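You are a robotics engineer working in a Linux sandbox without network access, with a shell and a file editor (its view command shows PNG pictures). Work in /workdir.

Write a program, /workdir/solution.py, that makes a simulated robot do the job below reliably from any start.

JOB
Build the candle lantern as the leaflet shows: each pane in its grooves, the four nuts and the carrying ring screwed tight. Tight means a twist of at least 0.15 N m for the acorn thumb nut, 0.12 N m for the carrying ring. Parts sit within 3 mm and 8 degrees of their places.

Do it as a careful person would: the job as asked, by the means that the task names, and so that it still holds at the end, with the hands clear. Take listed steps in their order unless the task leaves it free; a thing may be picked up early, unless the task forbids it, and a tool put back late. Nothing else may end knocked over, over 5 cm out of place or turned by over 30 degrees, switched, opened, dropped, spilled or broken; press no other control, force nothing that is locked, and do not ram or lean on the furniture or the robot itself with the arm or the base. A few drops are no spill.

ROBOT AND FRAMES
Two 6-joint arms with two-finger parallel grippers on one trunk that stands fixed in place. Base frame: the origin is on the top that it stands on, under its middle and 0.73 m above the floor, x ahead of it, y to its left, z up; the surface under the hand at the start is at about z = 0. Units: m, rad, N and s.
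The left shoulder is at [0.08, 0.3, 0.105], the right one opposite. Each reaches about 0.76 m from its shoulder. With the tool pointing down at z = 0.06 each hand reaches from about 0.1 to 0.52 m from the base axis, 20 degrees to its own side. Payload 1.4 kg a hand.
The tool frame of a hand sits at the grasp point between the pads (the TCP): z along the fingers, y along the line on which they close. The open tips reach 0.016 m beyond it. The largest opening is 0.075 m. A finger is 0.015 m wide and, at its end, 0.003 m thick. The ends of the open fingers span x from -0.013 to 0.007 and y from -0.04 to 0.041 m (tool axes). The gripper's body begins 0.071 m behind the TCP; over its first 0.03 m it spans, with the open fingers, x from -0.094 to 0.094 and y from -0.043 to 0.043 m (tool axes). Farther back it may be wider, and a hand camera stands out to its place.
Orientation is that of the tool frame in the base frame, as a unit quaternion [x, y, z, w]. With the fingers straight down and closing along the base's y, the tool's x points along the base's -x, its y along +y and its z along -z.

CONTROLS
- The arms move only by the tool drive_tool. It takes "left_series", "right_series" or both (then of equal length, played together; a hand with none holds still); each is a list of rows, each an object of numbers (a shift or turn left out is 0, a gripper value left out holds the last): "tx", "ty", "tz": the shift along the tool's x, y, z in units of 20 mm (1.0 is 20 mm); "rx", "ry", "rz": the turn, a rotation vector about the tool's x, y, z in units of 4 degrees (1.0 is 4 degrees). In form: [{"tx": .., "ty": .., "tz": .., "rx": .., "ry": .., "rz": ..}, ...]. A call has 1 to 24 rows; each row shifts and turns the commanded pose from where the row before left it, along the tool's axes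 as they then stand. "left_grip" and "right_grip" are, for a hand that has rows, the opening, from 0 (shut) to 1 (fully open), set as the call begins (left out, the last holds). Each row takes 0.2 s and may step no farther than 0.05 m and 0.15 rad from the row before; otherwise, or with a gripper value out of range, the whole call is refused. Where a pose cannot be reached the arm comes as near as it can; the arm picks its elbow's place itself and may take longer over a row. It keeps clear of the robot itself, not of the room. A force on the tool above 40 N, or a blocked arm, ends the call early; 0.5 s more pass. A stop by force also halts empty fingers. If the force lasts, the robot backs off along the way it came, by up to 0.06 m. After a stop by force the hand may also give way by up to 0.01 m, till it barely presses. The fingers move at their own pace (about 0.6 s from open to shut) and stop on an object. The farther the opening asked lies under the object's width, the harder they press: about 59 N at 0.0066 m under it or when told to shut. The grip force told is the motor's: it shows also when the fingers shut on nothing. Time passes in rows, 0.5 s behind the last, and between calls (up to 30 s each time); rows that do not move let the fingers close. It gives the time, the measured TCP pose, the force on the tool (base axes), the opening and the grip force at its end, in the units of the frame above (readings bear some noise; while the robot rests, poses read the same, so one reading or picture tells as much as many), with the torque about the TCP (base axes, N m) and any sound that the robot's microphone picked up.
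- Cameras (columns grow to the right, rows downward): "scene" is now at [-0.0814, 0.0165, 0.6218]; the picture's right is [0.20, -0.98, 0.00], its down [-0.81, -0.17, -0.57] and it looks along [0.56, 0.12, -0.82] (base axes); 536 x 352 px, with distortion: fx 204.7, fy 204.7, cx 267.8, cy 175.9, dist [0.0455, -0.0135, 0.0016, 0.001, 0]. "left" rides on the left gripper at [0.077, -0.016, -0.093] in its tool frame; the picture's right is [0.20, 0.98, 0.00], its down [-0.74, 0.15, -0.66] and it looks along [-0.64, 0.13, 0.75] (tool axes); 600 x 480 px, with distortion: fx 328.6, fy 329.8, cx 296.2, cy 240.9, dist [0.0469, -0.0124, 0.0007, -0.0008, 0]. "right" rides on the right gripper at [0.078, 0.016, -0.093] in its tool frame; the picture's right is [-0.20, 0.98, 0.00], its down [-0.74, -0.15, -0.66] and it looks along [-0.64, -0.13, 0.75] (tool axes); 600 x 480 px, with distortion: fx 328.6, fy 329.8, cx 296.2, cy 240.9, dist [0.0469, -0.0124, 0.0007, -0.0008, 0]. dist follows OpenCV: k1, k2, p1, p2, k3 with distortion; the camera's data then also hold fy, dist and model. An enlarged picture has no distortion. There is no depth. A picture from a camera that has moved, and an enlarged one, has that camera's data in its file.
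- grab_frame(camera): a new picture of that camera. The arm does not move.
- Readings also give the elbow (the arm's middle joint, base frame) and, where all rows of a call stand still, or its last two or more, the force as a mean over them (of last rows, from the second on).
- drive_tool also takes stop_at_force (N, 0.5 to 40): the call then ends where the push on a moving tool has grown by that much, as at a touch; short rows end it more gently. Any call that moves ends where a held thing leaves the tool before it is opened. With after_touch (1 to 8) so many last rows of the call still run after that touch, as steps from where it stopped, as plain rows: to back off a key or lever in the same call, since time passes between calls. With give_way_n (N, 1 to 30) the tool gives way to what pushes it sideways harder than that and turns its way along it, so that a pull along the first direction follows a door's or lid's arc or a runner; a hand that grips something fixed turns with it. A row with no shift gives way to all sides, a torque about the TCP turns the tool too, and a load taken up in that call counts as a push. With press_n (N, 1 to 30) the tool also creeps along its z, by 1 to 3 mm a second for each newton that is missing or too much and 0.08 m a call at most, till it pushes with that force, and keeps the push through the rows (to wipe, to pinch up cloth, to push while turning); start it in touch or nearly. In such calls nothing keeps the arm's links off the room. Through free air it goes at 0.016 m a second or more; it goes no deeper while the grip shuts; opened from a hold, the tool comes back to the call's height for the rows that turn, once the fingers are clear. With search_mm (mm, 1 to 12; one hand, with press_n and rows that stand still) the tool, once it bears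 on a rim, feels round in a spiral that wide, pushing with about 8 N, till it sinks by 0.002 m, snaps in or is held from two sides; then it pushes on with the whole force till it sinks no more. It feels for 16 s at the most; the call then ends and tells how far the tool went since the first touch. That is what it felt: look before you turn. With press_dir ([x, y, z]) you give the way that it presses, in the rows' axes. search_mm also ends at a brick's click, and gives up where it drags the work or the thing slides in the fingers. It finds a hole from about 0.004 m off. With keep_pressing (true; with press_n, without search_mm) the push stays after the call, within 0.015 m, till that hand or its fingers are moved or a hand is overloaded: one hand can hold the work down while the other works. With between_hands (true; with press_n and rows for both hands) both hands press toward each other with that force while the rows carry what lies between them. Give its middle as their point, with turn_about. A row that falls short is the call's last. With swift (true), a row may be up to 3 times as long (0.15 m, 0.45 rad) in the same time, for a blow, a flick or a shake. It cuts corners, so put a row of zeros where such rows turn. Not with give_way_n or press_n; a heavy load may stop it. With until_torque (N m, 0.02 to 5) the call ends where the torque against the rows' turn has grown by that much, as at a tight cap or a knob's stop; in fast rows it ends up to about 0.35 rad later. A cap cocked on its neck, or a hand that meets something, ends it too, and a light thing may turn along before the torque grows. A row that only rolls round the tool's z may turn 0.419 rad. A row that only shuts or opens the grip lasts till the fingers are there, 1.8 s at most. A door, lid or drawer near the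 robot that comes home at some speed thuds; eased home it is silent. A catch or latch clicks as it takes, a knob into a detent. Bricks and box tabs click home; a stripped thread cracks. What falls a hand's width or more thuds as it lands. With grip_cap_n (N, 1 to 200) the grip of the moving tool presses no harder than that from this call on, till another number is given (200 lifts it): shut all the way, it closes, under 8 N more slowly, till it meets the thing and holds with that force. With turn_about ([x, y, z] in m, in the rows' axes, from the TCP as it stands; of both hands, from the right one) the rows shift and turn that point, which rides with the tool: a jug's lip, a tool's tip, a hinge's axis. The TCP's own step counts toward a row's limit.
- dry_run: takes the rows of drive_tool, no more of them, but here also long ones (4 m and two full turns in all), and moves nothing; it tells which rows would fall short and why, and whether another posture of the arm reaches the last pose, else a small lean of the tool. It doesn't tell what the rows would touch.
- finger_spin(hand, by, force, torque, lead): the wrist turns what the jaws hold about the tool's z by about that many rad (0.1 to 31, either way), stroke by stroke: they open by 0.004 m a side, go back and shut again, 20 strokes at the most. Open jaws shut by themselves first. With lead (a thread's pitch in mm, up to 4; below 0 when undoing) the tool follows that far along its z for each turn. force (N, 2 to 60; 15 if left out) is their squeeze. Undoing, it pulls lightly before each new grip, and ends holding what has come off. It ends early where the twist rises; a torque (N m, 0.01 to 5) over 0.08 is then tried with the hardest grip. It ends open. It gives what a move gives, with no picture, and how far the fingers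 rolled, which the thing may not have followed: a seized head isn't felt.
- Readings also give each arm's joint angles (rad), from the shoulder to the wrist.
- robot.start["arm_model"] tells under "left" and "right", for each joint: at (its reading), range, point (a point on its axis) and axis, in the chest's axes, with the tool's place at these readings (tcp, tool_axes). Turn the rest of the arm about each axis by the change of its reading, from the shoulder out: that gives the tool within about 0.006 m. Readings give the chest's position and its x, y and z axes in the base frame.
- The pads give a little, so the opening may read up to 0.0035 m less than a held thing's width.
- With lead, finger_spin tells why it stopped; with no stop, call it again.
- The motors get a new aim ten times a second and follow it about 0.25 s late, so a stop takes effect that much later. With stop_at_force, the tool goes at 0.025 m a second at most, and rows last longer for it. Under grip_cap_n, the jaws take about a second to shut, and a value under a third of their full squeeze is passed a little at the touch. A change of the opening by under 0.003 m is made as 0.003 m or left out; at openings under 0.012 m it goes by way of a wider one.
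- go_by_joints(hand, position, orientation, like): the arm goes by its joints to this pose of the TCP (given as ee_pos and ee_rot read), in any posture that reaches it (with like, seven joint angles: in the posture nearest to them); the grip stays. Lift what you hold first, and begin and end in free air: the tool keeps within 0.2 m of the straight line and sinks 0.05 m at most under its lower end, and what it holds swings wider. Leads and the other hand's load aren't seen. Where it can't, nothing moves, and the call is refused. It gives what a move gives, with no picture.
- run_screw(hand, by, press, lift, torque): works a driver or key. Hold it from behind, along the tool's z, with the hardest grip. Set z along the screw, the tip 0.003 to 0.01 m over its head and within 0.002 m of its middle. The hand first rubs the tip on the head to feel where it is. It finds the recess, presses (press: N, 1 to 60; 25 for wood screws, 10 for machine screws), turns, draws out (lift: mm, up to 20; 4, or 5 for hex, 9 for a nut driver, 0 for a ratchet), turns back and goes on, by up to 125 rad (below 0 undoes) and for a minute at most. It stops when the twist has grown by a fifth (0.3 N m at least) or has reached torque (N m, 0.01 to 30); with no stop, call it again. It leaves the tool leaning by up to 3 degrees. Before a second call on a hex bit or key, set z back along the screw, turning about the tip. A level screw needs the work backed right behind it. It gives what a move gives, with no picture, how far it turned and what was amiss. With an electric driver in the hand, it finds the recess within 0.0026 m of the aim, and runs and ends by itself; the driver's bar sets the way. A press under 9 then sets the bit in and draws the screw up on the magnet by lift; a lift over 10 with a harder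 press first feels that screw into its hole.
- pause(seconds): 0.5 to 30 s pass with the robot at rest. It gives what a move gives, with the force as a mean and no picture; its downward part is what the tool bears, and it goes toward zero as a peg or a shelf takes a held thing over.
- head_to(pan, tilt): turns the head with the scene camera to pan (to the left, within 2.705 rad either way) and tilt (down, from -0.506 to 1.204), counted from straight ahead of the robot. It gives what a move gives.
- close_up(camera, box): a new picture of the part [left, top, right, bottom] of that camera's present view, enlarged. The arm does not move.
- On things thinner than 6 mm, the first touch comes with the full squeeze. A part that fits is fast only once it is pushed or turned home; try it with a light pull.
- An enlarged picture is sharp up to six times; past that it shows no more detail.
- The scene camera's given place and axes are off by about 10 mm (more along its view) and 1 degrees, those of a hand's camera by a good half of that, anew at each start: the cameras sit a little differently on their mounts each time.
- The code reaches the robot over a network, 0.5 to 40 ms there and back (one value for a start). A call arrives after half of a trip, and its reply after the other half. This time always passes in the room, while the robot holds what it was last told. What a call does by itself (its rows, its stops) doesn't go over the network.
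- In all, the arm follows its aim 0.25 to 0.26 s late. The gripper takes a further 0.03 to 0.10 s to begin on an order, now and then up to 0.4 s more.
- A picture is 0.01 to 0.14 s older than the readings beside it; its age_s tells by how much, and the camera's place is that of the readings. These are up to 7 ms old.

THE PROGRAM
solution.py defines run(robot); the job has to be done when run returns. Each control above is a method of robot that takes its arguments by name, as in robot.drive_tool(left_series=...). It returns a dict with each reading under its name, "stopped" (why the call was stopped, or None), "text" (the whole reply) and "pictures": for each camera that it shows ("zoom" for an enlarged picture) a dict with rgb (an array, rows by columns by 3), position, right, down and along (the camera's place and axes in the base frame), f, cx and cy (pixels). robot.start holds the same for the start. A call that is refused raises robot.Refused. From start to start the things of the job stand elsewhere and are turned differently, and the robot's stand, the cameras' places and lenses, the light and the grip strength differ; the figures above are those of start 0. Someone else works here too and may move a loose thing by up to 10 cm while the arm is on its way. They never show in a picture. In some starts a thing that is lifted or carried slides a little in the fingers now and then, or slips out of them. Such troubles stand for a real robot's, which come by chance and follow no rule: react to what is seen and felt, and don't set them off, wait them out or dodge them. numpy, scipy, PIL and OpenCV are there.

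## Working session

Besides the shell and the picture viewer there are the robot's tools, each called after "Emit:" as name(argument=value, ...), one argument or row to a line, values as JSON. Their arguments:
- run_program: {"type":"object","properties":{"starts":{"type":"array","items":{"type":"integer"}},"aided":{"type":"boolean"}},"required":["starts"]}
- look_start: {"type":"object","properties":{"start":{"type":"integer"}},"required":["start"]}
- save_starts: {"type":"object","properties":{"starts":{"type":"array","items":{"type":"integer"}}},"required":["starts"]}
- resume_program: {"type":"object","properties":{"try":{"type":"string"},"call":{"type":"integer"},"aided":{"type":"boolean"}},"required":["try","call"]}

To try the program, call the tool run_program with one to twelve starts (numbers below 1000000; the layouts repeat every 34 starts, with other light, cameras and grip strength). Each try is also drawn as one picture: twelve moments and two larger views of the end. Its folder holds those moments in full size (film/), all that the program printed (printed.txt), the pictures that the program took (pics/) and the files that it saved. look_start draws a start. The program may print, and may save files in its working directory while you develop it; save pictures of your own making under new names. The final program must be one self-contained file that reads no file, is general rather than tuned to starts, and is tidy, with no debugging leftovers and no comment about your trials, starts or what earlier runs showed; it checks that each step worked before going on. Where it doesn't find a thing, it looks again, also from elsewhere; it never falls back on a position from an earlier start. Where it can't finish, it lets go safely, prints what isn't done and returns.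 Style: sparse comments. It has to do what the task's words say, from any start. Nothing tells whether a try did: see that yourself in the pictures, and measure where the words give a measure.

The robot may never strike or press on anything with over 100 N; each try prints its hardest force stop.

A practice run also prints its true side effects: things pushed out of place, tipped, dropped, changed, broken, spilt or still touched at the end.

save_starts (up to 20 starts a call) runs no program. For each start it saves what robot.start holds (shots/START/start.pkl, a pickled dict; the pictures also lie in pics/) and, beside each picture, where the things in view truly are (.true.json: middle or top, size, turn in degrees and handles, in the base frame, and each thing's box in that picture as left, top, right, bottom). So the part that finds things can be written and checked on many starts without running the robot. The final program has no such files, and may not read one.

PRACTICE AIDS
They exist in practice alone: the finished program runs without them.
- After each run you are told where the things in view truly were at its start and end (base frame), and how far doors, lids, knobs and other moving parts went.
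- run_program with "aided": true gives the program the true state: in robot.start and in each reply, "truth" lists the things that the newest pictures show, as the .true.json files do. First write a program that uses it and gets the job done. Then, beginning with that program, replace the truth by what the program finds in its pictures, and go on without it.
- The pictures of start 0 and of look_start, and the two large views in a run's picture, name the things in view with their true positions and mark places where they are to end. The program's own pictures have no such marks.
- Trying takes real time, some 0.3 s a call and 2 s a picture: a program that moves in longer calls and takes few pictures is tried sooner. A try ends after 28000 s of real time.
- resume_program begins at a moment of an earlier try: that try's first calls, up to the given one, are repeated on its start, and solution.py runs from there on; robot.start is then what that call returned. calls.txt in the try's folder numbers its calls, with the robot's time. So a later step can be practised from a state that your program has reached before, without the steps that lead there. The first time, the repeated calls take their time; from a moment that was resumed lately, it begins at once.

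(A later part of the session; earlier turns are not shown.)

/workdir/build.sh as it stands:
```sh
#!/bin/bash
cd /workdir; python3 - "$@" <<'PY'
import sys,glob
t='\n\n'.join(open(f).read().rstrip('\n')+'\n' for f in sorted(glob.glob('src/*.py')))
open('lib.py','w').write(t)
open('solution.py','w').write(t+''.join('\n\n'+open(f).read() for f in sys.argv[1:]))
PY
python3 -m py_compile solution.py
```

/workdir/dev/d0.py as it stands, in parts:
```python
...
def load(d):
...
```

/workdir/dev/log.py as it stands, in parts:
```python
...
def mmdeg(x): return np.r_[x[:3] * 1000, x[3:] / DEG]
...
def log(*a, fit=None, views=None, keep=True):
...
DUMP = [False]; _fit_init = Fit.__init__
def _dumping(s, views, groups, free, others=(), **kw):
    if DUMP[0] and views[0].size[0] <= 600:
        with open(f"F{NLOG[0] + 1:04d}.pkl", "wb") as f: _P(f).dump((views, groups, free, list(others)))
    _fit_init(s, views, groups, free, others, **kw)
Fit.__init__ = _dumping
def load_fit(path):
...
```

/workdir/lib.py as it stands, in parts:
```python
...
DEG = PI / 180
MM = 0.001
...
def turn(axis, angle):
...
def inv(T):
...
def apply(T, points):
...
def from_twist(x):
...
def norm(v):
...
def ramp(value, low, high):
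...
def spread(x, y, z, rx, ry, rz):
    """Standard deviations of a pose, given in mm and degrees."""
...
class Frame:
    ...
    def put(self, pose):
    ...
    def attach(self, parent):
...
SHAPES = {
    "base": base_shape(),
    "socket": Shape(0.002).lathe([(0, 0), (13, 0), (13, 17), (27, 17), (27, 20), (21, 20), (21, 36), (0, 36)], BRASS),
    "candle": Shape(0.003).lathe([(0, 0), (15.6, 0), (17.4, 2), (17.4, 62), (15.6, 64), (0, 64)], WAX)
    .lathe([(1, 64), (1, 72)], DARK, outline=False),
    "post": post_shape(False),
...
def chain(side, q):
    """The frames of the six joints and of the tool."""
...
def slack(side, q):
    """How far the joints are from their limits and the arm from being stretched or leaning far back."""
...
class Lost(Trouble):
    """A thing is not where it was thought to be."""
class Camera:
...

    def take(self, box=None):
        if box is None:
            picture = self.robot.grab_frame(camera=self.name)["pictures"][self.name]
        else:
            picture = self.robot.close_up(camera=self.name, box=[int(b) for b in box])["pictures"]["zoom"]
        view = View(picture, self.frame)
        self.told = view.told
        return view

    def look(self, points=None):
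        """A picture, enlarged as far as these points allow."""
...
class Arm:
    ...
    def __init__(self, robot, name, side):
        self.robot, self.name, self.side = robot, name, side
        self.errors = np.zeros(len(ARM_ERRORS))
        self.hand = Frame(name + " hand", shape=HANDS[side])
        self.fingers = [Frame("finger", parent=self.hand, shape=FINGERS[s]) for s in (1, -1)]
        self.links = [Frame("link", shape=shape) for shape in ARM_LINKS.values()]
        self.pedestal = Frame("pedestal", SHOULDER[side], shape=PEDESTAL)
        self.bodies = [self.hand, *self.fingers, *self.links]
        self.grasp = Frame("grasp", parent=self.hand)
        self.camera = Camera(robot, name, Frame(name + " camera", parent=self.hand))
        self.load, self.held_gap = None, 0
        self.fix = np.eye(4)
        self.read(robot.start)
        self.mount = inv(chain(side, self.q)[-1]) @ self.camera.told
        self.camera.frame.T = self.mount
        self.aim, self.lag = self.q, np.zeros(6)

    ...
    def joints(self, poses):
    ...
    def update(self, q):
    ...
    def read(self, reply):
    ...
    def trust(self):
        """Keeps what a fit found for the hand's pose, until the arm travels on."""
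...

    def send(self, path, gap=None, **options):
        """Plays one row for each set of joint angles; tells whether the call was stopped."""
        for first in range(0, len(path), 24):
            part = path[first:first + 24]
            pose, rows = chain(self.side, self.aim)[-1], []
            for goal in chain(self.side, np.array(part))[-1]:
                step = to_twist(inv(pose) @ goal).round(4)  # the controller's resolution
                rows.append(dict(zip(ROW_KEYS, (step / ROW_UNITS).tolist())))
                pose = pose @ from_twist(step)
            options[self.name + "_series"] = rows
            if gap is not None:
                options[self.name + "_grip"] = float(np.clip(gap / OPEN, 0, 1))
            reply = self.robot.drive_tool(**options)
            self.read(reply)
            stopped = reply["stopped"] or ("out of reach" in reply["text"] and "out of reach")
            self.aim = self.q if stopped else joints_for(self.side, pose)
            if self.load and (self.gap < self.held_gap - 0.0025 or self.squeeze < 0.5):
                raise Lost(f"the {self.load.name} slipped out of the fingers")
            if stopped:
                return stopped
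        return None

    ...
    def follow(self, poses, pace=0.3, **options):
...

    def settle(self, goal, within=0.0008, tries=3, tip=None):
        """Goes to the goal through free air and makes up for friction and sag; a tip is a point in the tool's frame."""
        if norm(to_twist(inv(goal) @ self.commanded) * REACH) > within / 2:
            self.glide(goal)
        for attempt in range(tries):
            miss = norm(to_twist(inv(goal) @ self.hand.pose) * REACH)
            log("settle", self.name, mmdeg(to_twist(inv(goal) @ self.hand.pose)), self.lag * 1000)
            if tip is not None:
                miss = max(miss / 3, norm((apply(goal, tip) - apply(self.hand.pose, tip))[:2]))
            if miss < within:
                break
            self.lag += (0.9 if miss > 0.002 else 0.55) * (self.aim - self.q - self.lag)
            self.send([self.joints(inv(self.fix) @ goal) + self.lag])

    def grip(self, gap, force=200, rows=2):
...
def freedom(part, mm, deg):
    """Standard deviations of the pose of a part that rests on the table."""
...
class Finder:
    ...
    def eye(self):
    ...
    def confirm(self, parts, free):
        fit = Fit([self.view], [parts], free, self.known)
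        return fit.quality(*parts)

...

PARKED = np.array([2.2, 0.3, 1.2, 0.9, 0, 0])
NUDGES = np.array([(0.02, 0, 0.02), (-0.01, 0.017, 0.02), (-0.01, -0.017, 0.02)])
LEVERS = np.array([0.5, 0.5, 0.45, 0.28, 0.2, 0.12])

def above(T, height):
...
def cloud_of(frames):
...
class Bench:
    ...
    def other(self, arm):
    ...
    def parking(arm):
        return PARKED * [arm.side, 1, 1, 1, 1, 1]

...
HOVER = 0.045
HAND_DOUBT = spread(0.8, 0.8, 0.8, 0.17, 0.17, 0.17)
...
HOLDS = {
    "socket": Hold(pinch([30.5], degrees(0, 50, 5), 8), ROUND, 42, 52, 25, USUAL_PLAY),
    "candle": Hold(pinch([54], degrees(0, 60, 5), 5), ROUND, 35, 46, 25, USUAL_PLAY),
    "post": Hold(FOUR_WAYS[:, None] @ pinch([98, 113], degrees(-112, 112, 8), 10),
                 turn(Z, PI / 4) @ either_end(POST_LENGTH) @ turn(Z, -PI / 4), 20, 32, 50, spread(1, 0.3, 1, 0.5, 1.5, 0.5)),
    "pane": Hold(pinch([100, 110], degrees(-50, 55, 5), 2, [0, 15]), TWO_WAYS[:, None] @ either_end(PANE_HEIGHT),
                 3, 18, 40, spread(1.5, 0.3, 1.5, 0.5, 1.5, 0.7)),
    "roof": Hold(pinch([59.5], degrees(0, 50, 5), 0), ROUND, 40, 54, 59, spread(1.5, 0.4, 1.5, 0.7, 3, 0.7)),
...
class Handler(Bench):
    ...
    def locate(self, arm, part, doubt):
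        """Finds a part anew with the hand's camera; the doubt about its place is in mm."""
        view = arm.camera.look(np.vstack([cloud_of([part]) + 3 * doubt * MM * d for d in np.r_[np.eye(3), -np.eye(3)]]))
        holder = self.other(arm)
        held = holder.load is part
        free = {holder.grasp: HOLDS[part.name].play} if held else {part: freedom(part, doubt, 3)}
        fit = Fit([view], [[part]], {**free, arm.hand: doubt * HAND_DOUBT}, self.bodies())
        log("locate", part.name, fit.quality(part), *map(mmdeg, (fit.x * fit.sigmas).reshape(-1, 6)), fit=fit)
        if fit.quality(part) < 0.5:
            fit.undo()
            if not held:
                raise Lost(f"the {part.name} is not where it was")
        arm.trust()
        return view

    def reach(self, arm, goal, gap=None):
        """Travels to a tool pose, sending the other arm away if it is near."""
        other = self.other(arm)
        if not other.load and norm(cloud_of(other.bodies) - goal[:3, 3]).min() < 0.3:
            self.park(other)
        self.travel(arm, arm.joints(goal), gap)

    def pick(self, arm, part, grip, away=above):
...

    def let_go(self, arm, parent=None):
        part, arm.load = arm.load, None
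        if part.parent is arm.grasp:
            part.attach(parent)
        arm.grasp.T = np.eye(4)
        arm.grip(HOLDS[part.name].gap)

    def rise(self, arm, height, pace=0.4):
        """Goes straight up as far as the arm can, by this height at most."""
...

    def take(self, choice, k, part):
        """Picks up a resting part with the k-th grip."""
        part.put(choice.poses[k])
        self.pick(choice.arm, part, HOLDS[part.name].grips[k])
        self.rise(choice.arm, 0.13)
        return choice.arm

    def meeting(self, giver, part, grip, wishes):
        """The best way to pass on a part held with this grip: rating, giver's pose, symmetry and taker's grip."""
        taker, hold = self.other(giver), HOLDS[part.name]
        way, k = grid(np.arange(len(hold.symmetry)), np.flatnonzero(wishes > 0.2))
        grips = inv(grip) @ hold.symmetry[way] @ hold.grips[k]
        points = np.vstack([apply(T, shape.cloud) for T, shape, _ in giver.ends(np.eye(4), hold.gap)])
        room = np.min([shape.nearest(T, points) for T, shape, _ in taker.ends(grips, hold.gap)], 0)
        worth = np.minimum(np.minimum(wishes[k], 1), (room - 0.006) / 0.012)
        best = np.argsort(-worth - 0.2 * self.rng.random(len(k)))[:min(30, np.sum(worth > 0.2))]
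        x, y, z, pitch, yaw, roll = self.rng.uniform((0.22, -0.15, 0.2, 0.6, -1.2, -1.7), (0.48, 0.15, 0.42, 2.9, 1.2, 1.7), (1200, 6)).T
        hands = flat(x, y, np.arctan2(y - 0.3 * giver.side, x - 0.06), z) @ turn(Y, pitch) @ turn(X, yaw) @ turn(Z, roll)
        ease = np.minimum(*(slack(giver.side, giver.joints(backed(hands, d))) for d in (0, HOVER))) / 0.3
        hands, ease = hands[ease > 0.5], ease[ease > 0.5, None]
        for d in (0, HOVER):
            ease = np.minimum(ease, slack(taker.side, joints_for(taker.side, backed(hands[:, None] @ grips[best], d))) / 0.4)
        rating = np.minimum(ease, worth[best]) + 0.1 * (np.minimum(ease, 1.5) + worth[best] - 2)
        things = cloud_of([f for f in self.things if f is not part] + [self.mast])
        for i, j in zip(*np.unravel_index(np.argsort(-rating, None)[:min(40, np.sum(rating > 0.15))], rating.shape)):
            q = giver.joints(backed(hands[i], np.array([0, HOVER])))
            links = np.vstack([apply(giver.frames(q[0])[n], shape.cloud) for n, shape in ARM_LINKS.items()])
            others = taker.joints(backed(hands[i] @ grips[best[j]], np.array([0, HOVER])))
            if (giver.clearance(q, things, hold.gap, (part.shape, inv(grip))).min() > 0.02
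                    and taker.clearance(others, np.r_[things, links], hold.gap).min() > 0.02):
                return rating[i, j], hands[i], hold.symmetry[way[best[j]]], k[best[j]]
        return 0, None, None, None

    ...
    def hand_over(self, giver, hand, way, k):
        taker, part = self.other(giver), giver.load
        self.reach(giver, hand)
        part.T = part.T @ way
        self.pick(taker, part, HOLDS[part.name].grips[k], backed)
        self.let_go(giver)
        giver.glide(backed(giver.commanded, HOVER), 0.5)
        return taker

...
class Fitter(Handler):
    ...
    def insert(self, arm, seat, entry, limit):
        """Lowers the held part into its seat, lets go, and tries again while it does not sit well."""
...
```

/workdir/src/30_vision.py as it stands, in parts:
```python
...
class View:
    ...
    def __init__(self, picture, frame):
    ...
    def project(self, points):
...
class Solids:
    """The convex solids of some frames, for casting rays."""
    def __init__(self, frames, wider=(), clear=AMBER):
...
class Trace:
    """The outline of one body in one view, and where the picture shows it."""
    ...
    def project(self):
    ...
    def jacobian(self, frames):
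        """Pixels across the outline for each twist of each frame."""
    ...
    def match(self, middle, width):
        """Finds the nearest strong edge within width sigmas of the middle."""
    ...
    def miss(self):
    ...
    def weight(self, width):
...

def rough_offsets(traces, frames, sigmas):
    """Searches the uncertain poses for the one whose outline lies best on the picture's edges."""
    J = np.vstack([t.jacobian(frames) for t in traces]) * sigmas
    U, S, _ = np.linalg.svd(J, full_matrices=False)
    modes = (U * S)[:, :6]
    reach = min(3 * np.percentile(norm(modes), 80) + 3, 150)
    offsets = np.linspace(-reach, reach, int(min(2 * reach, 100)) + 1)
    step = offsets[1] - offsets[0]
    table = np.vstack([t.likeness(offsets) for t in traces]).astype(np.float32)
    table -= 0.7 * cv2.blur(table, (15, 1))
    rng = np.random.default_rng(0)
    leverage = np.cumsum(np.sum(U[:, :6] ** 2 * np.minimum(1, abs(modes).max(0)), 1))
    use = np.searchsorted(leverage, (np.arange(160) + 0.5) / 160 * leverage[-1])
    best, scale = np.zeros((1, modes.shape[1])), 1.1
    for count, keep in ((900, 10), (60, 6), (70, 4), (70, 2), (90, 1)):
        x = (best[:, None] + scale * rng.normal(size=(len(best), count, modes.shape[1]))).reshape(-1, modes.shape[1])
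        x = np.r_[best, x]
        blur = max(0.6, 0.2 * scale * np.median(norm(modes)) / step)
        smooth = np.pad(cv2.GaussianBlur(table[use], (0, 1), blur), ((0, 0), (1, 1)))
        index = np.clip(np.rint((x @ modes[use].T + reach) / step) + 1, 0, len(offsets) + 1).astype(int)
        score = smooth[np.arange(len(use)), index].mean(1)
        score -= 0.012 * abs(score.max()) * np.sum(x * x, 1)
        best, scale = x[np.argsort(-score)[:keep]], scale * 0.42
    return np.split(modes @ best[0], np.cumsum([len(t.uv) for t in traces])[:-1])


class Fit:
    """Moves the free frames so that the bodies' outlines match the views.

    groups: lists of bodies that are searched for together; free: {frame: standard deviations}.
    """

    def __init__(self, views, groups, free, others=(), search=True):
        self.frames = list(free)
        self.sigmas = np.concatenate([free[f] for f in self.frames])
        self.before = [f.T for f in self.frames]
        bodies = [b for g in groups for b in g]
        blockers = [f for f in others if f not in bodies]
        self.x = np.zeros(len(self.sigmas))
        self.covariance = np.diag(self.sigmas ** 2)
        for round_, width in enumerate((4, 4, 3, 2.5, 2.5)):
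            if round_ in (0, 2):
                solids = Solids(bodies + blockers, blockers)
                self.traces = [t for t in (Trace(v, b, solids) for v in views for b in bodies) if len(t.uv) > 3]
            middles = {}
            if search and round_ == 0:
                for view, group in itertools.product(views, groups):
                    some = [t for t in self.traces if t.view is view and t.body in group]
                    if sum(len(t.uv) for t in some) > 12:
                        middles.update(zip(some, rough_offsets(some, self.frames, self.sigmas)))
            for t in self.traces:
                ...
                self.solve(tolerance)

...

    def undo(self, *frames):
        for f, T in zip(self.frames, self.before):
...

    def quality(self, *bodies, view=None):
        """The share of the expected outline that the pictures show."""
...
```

View /tmp/a.jpg

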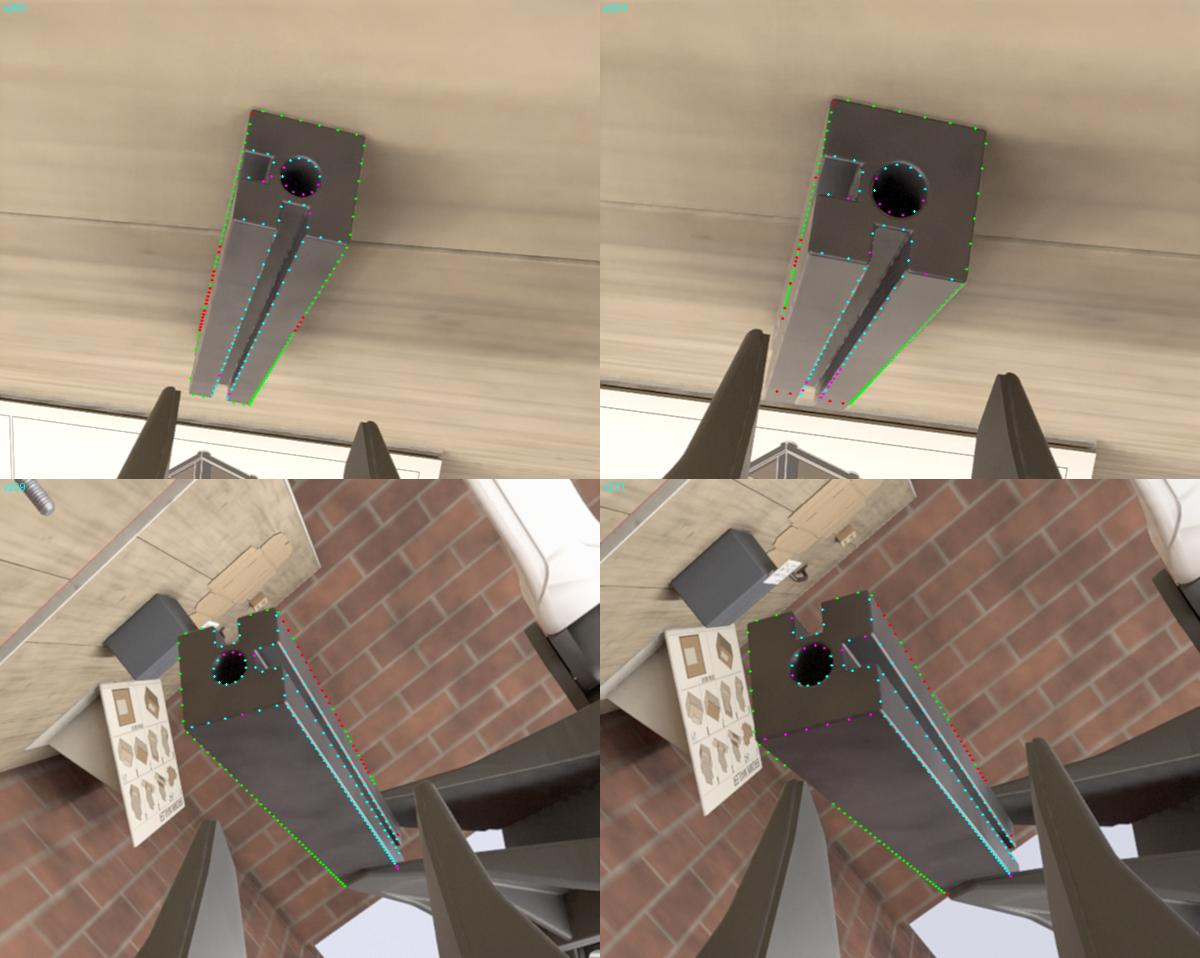

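```bash
cd /workdir && python3 - <<'EOF'
p='src/30_vision.py'; s=open(p).read()
old=s[s.index('    def __init__(self, views, groups, free, others=(), search=True):'):s.index('    def undo(self')]
new='''    def __init__(self, views, groups, free, others=(), searches=(1, 1, 2.5, 0.5)):
        self.frames = list(free)
        self.sigmas = np.concatenate([free[f] for f in self.frames])
        self.before = [f.T for f in self.frames]
        self.x, self.traces = np.zeros(len(self.sigmas)), []
        results = []
        for k, scale in enumerate(searches):
            if k % 2 == 0:
                self.move(0 * self.x)
            self.descend(views, groups, others, scale, np.random.default_rng(k))
            qualities = [self.quality(*g) for g in groups]
            results.append((np.mean(qualities) - 0.002 * self.x @ self.x, self.x, self.traces, self.covariance))
            if min(qualities) > 0.8:
                break
        _, x, self.traces, self.covariance = max(results, key=lambda result: result[0])
        self.move(x)

    def descend(self, views, groups, others, scale, rng):
        bodies = [b for g in groups for b in g]
        blockers = [f for f in others if f not in bodies]
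        for round_, width in enumerate((4, 4, 3, 2.5, 2.5)):
            if round_ in (0, 2):
                solids = Solids(bodies + blockers, blockers)
                self.traces = [t for t in (Trace(v, b, solids) for v in views for b in bodies) if len(t.uv) > 3]
            middles = {}
            for view, group in itertools.product(views, groups) if round_ == 0 else ():
                some = [t for t in self.traces if t.view is view and t.body in group]
                if sum(len(t.uv) for t in some) > 12:
                    middles.update(zip(some, rough_offsets(some, self.frames, scale * self.sigmas, rng)))
            for t in self.traces:
                t.match(middles.get(t, 0), width)
            for tolerance in (30, 8, 3) if middles else (width, 2):
                self.solve(tolerance)

    def solve(self, tolerance):
        A, b = np.eye(len(self.x)), -self.x
        for t in self.traces:
            J = t.jacobian(self.frames) * self.sigmas / t.sigma[:, None]
            weighted = J.T * t.weight(tolerance)
            A, b = A + weighted @ J, b + weighted @ t.miss()
        self.covariance = np.linalg.inv(A) * np.outer(self.sigmas, self.sigmas)
        self.move(self.x + np.linalg.solve(A, b))

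    def move(self, x):
        self.x = x
        for f, T, twist in zip(self.frames, self.before, (x * self.sigmas).reshape(-1, 6)):
            f.T = T @ from_twist(twist)
        for t in self.traces:
            t.project()

'''
s=s.replace(old,new)
s=s.replace("def rough_offsets(traces, frames, sigmas):","def rough_offsets(traces, frames, sigmas, rng):").replace("    rng = np.random.default_rng(0)\n","")
s=s.replace('''    groups: lists of bodies that are searched for together; free: {frame: standard deviations}.
''','''    groups: lists of bodies that are searched for together; free: {frame: standard deviations};
    searches: how widely to search in each try, as long as the match is poor.
''')
open(p,'w').write(s)
p='src/50_detect.py'; s=open(p).read()
s=s.replace("fit = Fit([self.view], [parts], free, self.known)","fit = Fit([self.view], [parts], free, self.known, [1])")
open(p,'w').write(s)
EOF
./build.sh && cat > dev/v3.py <<'EOF'
import sys, os, glob; sys.path.insert(0, ".")
exec(open("lib.py").read()); exec(open("dev/log.py").read())
for run in sys.argv[1:]:
  for path in sorted(glob.glob(f"runs/{run}/F*.pkl")):
    row = []
    for grooved, searches in ((0, [1]), (1, [1]), (1, (1, 1, 2.5, 0.5))):
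        views, groups, free, others = load_fit(path)
        for b in [b for g in groups for b in g] + others:
            if b.name == "post": b.shape = SHAPES["grooved post" if grooved else "post"]
        t = time.process_time()
        fit = Fit(views, groups, free, others, searches)
        row += [[round(fit.quality(*g), 2) for g in groups], round(time.process_time() - t, 1)]
    print(path[-8:-4], groups[0][0].name, len(views), *row[:4:2], *row[4:], mmdeg((fit.x * fit.sigmas)[:6]))
EOF
python3 dev/v3.py 032_start1 032_start8 | sed -E 's/ +/ /g'
```

```text
Traceback (most recent call last):
  File "/workdir/dev/v3.py", line 11, in <module>
    fit = Fit(views, groups, free, others, searches)
TypeError: _dumping() takes from 4 to 5 positional arguments but 6 were given
```

```bash
cd /workdir && sed -i 's/def _dumping(s, views, groups, free, others=(), \*\*kw):/def _dumping(s, views, groups, free, others=(), *a, **kw):/; s/_fit_init(s, views, groups, free, others, \*\*kw)/_fit_init(s, views, groups, free, others, *a, **kw)/' dev/log.py && python3 dev/v3.py 032_start1 032_start8 | sed -E 's/ +/ /g'
```

```text
0073 socket 1 [0.89] [0.89] [0.89] 0.0 [-0.66 -1.41 0. -0. -0. -0. ]
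0075 socket 1 [0.93] [0.93] [0.93] 0.0 [-0.12 -0.48 -0. 0. 0. -0.04]
0081 socket 2 [0.93, 0.9] [0.93, 0.9] [0.93, 0.9] 0.1 [-0.36 0.3 0.22 0.08 0.11 -0.13]
0084 socket 2 [0.95, 0.88] [0.95, 0.88] [0.95, 0.88] 0.1 [ 0.07 -0.09 -0.05 -0.02 0.08 0.04]
0088 socket 2 [0.95, 0.82] [0.95, 0.82] [0.95, 0.82] 0.1 [-0.05 0.01 0.05 0. -0.01 -0. ]
0095 socket 2 [0.9, 0.85] [0.9, 0.85] [0.9, 0.85] 0.1 [ 0.58 0.05 -0.63 -0.03 0.13 0.03]
0097 candle 1 [0.89] [0.89] [0.89] 0.0 [-0.06 -1.14 0. 0. -0. -0.08]
0099 candle 1 [0.86] [0.86] [0.86] 0.0 [ 0.33 -0.31 -0. -0.01 0. -0.01]
0106 candle 2 [0.73, 0.88] [0.73, 0.88] [0.74, 0.88] 0.5 [-0.36 0.18 0.62 0.08 0.59 -0.09]
0109 candle 2 [0.95, 0.9] [0.95, 0.9] [0.95, 0.9] 0.1 [-0.05 -0.05 0.3 0.03 0.05 0.01]
0114 candle 2 [0.95, 0.9] [0.95, 0.9] [0.95, 0.9] 0.1 [-0.04 -0.03 -0. -0.03 0.07 0.02]
0122 candle 2 [0.93, 0.91] [0.93, 0.91] [0.93, 0.91] 0.1 [-0.2 -0.38 0.33 -0. -0.12 -0.01]
0123 post 1 [0.96] [0.98] [0.98] 0.0 [ 0. 0.33 -2.12 -0.01 -0. 0.01]
0129 post 1 [0.86] [0.93] [0.93] 0.0 [ 1.25 -0. -0.11 0.01 -0.58 -0.01]
0131 post 1 [0.78] [0.87] [0.87] 0.0 [ 0.24 -0.01 -1.19 -0.01 0.03 -0.06]
0137 post 1 [0.94] [0.94] [0.94] 0.0 [ 0.81 0. -0.42 0.01 -0.27 -0.38]
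0139 post 1 [0.92] [0.91] [0.91] 0.0 [ 0.02 -0.01 0.06 -0.05 -0.64 -0.15]
0148 post 2 [0.95, 0.9] [0.97, 0.89] [0.97, 0.89] 0.1 [ 0.31 0.14 -1.24 0.61 -2.86 0.29]
0149 post 3 [0.96, 0.91] [0.96, 0.9] [0.96, 0.9] 0.1 [ 0.57 0.18 -1.45 0.81 -2.77 0.5 ]
0153 post 3 [0.92, 0.9] [0.94, 0.9] [0.94, 0.9] 0.2 [ 0.05 0.21 -0.1 0.06 0.09 -0.22]
0157 post 3 [0.9, 0.9] [0.94, 0.9] [0.94, 0.9] 0.1 [-0.01 0.02 0.15 0.14 0.09 0.07]
0165 post 3 [0.91, 0.89] [0.93, 0.88] [0.93, 0.88] 0.2 [-0.37 0.6 -1.13 0.13 0.02 0.69]
0166 post 1 [0.97] [0.98] [0.98] 0.0 [-0. 0.41 -1.48 0.01 0. -0.01]
0171 post 1 [0.93] [0.97] [0.97] 0.0 [-0.17 -0. 1.73 -0.01 -0.37 0.05]
0173 post 1 [0.93] [0.97] [0.97] 0.0 [-0.04 0. 0.1 -0.01 -0.02 0.06]
0181 post 2 [0.97, 0.87] [0.97, 0.86] [0.97, 0.86] 0.1 [ 0.23 1.36 1.65 -0.68 0.12 -0.87]
0182 post 3 [0.95, 0.91] [0.96, 0.9] [0.96, 0.9] 0.2 [ 0.02 1.42 1.84 -0.55 0.11 -0.77]
0187 post 3 [0.92, 0.89] [0.94, 0.89] [0.94, 0.89] 0.2 [-0.1 0.02 0.19 0.05 0.07 -0.02]
0195 post 3 [0.94, 0.88] [0.96, 0.89] [0.96, 0.89] 0.2 [ 0.65 -0.27 -0.45 -0.04 0.07 0.8 ]
0196 post 1 [0.93] [0.95] [0.95] 0.0 [ 0. 0.57 -2.52 -0.21 0. 0.02]
0202 post 1 [0.68] [0.84] [0.84] 0.0 [ 1.18 -0. -1.39 0.01 -0.29 -0.01]
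0204 post 1 [0.53] [0.63] [0.78] 0.1 [ 2.36 0.01 0.29 -0.05 -0.95 -0.01]
0209 post 1 [0.45] [0.56] [0.77] 0.1 [-0.19 -0.02 0.33 0.1 6.14 -0.15]
0211 post 1 [0.28] [0.18] [0.72] 0.1 [-0.5 -0.02 -0.19 -0.56 5.56 -1. ]
0071 socket 1 [0.87] [0.87] [0.87] 0.0 [ 0.28 1.14 0. 0. -0.01 0.01]
0074 socket 1 [0.9] [0.9] [0.9] 0.0 [ 0.15 0.33 0. -0. -0.01 0.02]
0080 socket 2 [0.95, 0.96] [0.95, 0.96] [0.95, 0.96] 0.1 [ 0.16 0.13 -0.27 0.12 0.18 -0.1 ]
0083 socket 2 [0.94, 0.92] [0.94, 0.92] [0.94, 0.92] 0.1 [-0.05 -0.07 0.29 -0.02 0.07 0.03]
0087 socket 2 [0.92, 0.91] [0.92, 0.91] [0.92, 0.91] 0.1 [-0. -0.01 -0.03 0.01 0.05 -0. ]
0090 socket 2 [0.9, 0.93] [0.9, 0.93] [0.9, 0.93] 0.1 [-0. 0.04 -0.01 0.02 0.01 -0.02]
0096 socket 2 [0.92, 0.92] [0.92, 0.92] [0.92, 0.92] 0.1 [-0.03 -0.01 0.09 0.01 -0.02 -0.01]
0101 socket 2 [0.9, 0.93] [0.9, 0.93] [0.9, 0.93] 0.1 [ 0.04 -0. -0.1 -0.01 0.05 0.01]
0106 socket 2 [0.93, 0.95] [0.93, 0.95] [0.93, 0.95] 0.1 [-0.02 -0.03 0.05 -0.04 -0.05 0.03]
0109 socket 2 [0.9, 0.93] [0.9, 0.93] [0.9, 0.93] 0.1 [-0.02 0. 0.04 0.04 -0.02 -0.02]
0116 socket 2 [0.86, 0.96] [0.86, 0.96] [0.86, 0.96] 0.1 [ 0.08 -0.41 -0.65 0.06 0.13 -0.1 ]
0118 candle 1 [0.88] [0.88] [0.88] 0.0 [-0.59 0.28 0. 0. 0. 0.01]
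0120 candle 1 [0.89] [0.89] [0.89] 0.0 [-0.19 -0.08 -0. 0. -0.01 -0.01]
0126 candle 2 [0.9, 0.97] [0.9, 0.97] [0.9, 0.97] 0.1 [-1.02 0.15 0.56 -0.11 0.38 0.02]
0129 candle 2 [0.9, 0.92] [0.9, 0.92] [0.9, 0.92] 0.1 [ 0.38 -0.01 -0.03 0.04 -0.42 -0.04]
0134 candle 2 [0.95, 0.93] [0.95, 0.93] [0.95, 0.93] 0.1 [ 0.06 -0.06 0.01 -0.01 -0.1 0.01]
0142 candle 2 [0.9, 0.93] [0.9, 0.93] [0.9, 0.93] 0.1 [ 0.32 0.41 -0.24 -0.07 -0.01 -0. ]
0143 post 1 [0.96] [0.98] [0.98] 0.0 [-0. 1.06 -0.5 -0.18 -0. 0.01]
0149 post 1 [0.95] [0.98] [0.98] 0.0 [-0.23 -0. -0.72 0.01 0.07 -0.02]
0151 post 1 [0.95] [0.97] [0.97] 0.0 [-0.07 0. -0.63 -0. 0.08 -0.02]
0156 post 1 [0.95] [0.96] [0.96] 0.0 [ 0.07 -0.01 -0.35 0.1 0.43 -0.16]
0158 post 1 [0.95] [0.94] [0.94] 0.0 [-0.01 0.01 -0.02 -0.01 0.01 -0.02]
0165 post 2 [0.94, 0.94] [0.96, 0.94] [0.96, 0.94] 0.1 [-0.58 -0.18 0.48 -0.11 -0.58 0.19]
0166 post 3 [0.95, 0.94] [0.97, 0.93] [0.97, 0.93] 0.2 [-1.3 -0.37 1.15 -0.45 -0.18 -0.05]
0170 post 3 [0.96, 0.94] [0.97, 0.95] [0.97, 0.95] 0.2 [0.41 0.04 0.23 0.13 0.21 0.09]
0174 post 3 [0.94, 0.94] [0.96, 0.94] [0.96, 0.94] 0.2 [-0.37 0.1 0.31 0.06 0.09 -0.08]
0182 post 3 [0.94, 0.93] [0.97, 0.93] [0.97, 0.93] 0.2 [ 0.86 -0.38 4.34 -0.47 0.01 0.23]
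0183 post 1 [0.92] [0.93] [0.93] 0.0 [ 0.94 0.23 0. -0.01 0. -0.52]
0185 post 1 [0.93] [0.94] [0.94] 0.0 [ 0.04 0.53 0. -0. 0.01 0.25]
0193 post 2 [0.95, 0.95] [0.96, 0.95] [0.96, 0.95] 0.1 [ 0.35 0.35 -0.39 -0.09 -0.12 -0.23]
0194 post 1 [0.96] [0.98] [0.98] 0.0 [-0. -0.22 -0.93 -0.04 -0. 0.01]
0200 post 1 [0.62] [0.76] [0.93] 0.0 [-0.36 -0. -3.3 -0. 0.2 -0.02]
0202 post 1 [0.87] [0.93] [0.93] 0.0 [ 1.21 0.01 0.16 -0.03 -0.11 -0.03]
```

```bash
cd /workdir && python3 - <<'EOF'
p='src/30_vision.py'; s=open(p).read()
s=s.replace("searches=(1, 1, 2.5, 0.5))","searches=(1, 1, 2.5, 0.5, 1.5, 0.5))").replace("if min(qualities) > 0.8:","if min(qualities) > 0.84:")
open(p,'w').write(s)

p='src/40_arm.py'; s=open(p).read()
s=s.replace('''                raise Lost(f"the {self.load.name} slipped out of the fingers")
''','''                raise Lost(f"the {self.unload().name} slipped out of the fingers")
''')
s=s.replace('''    def send(self, path''','''    def unload(self):
        part, self.load = self.load, None
        if part.parent is self.grasp:
            part.attach(None)
        self.grasp.T = np.eye(4)
        return part

    def send(self, path''')
s=s.replace("self.load, self.held_gap = None, 0","self.load, self.held_gap, self.held_by = None, 0, None")
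s=s.replace('''tries=3, tip=None):
        """Goes to the goal through free air and makes up for friction and sag; a tip is a point in the tool's frame."""''','''tries=3, tips=None):
        """Goes to the goal through free air and makes up for friction and sag; tips are points in the tool's frame."""''')
s=s.replace('''            if tip is not None:
                miss = max(miss / 3, norm((apply(goal, tip) - apply(self.hand.pose, tip))[:2]))''','''            if tips is not None:
                miss = max(miss / 3, norm((apply(goal, tips) - apply(self.hand.pose, tips))[:, :2]).max())''')
open(p,'w').write(s)

p='src/60_bench.py'; s=open(p).read()
s=s.replace('''PARKED = np.array([2.2, 0.3, 1.2, 0.9, 0, 0])
''','''PARKED = np.array([2.2, 0.3, 1.2, 0.9, 0, 0])
WAITING = np.array([0.3, 0.1, 1.2, 1.1, 0, 0])
''')
s=s.replace("return PARKED * [arm.side, 1, 1, 1, 1, 1]","return (WAITING if arm.load else PARKED) * [arm.side, 1, 1, 1, 1, 1]")
open(p,'w').write(s)

p='src/70_handle.py'; s=open(p).read()
s=s.replace("3, 18, 40, spread(1.5","3, 18, 59, spread(1.5")
old=s[s.index('        view = arm.camera.look(np.vstack([cloud_of([part])'):s.index('    def reach(')]
new='''        points, holder = cloud_of([part]), self.other(arm)
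        views = [arm.camera.look(np.vstack([points + 3 * doubt * MM * d for d in np.r_[np.eye(3), -np.eye(3)]]))]
        free = {holder.grasp: HOLDS[part.name].play} if holder.load is part else {part: freedom(part, doubt, 3)}
        if holder.load is part and doubt > 3:
            views.append(holder.camera.look(points))
        fit = Fit(views, [[part]], {**free, arm.hand: doubt * HAND_DOUBT}, self.bodies())
        log("locate", part.name, fit.quality(part), *map(mmdeg, (fit.x * fit.sigmas).reshape(-1, 6)), fit=fit)
        if fit.quality(part, view=views[0]) < 0.55:
            fit.undo()
            raise Lost(f"the {part.name} is not where it was")
        arm.trust()
        return views[0]

'''
s=s.replace(old,new)
s=s.replace('''        part, arm.load = arm.load, None
        if part.parent is arm.grasp:
            part.attach(parent)
        arm.grasp.T = np.eye(4)
        arm.grip(HOLDS[part.name].gap)
''','''        arm.grip(HOLDS[arm.unload().name].gap)
''').replace("def let_go(self, arm, parent=None):","def let_go(self, arm):")
old=s[s.index('    def take(self'):s.index('    def meeting(')]
new='''    def take(self, choice, k, part):
        """Picks up a resting part with the k-th grip, tilting it on the way up if the wrist needs that."""
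        arm = choice.arm
        if arm.load is not part:
            part.put(choice.poses[k])
            self.pick(arm, part, HOLDS[part.name].grips[k])
            heights = np.linspace(0, 0.14, 29)
            for lean in DEG * np.array([0, 10, -10, 20, -20, 30, -30]):
                way = above(arm.commanded, heights) @ turn(Y, lean * ramp(heights, HOVER, heights[-1]))
                if slack(arm.side, arm.joints(way)).min() > 0.03:
                    arm.follow(way, 0.4)
                    break
            else:
                self.rise(arm, heights[-1])
        arm.held_by = k
        return arm

'''
s=s.replace(old,new)
s=s.replace('''        self.let_go(giver)
        giver.glide''','''        taker.held_by = k
        self.let_go(giver)
        giver.glide''')
s=s.replace('''        self.pick(taker, part, HOLDS[part.name].grips[k], backed)
''','''        giver.held_by = None
        self.pick(taker, part, HOLDS[part.name].grips[k], backed)
''')
open(p,'w').write(s)
EOF
python3 - <<'EOF'
import sys; sys.path.insert(0,'/workdir')
exec(open('/workdir/lib.py').read())
np.set_printoptions(precision=3, suppress=True)
for q in ([0.3, 0.1, 1.2, 1.1, 0, 0],[0.3, -0.1, 1.3, 1.3, 0, 0],[2.2, 0.3, 1.2, 0.9, 0, 0]): T=chain(1,np.array(q))[-1]; print(T[:3,3],T[:3,2])
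EOF
```

```text
[0.439 0.417 0.284] [ 0.645  0.2   -0.737]
[0.355 0.391 0.294] [ 0.572  0.177 -0.801]
[-0.215  0.678  0.228] [-0.398  0.546 -0.737]
```

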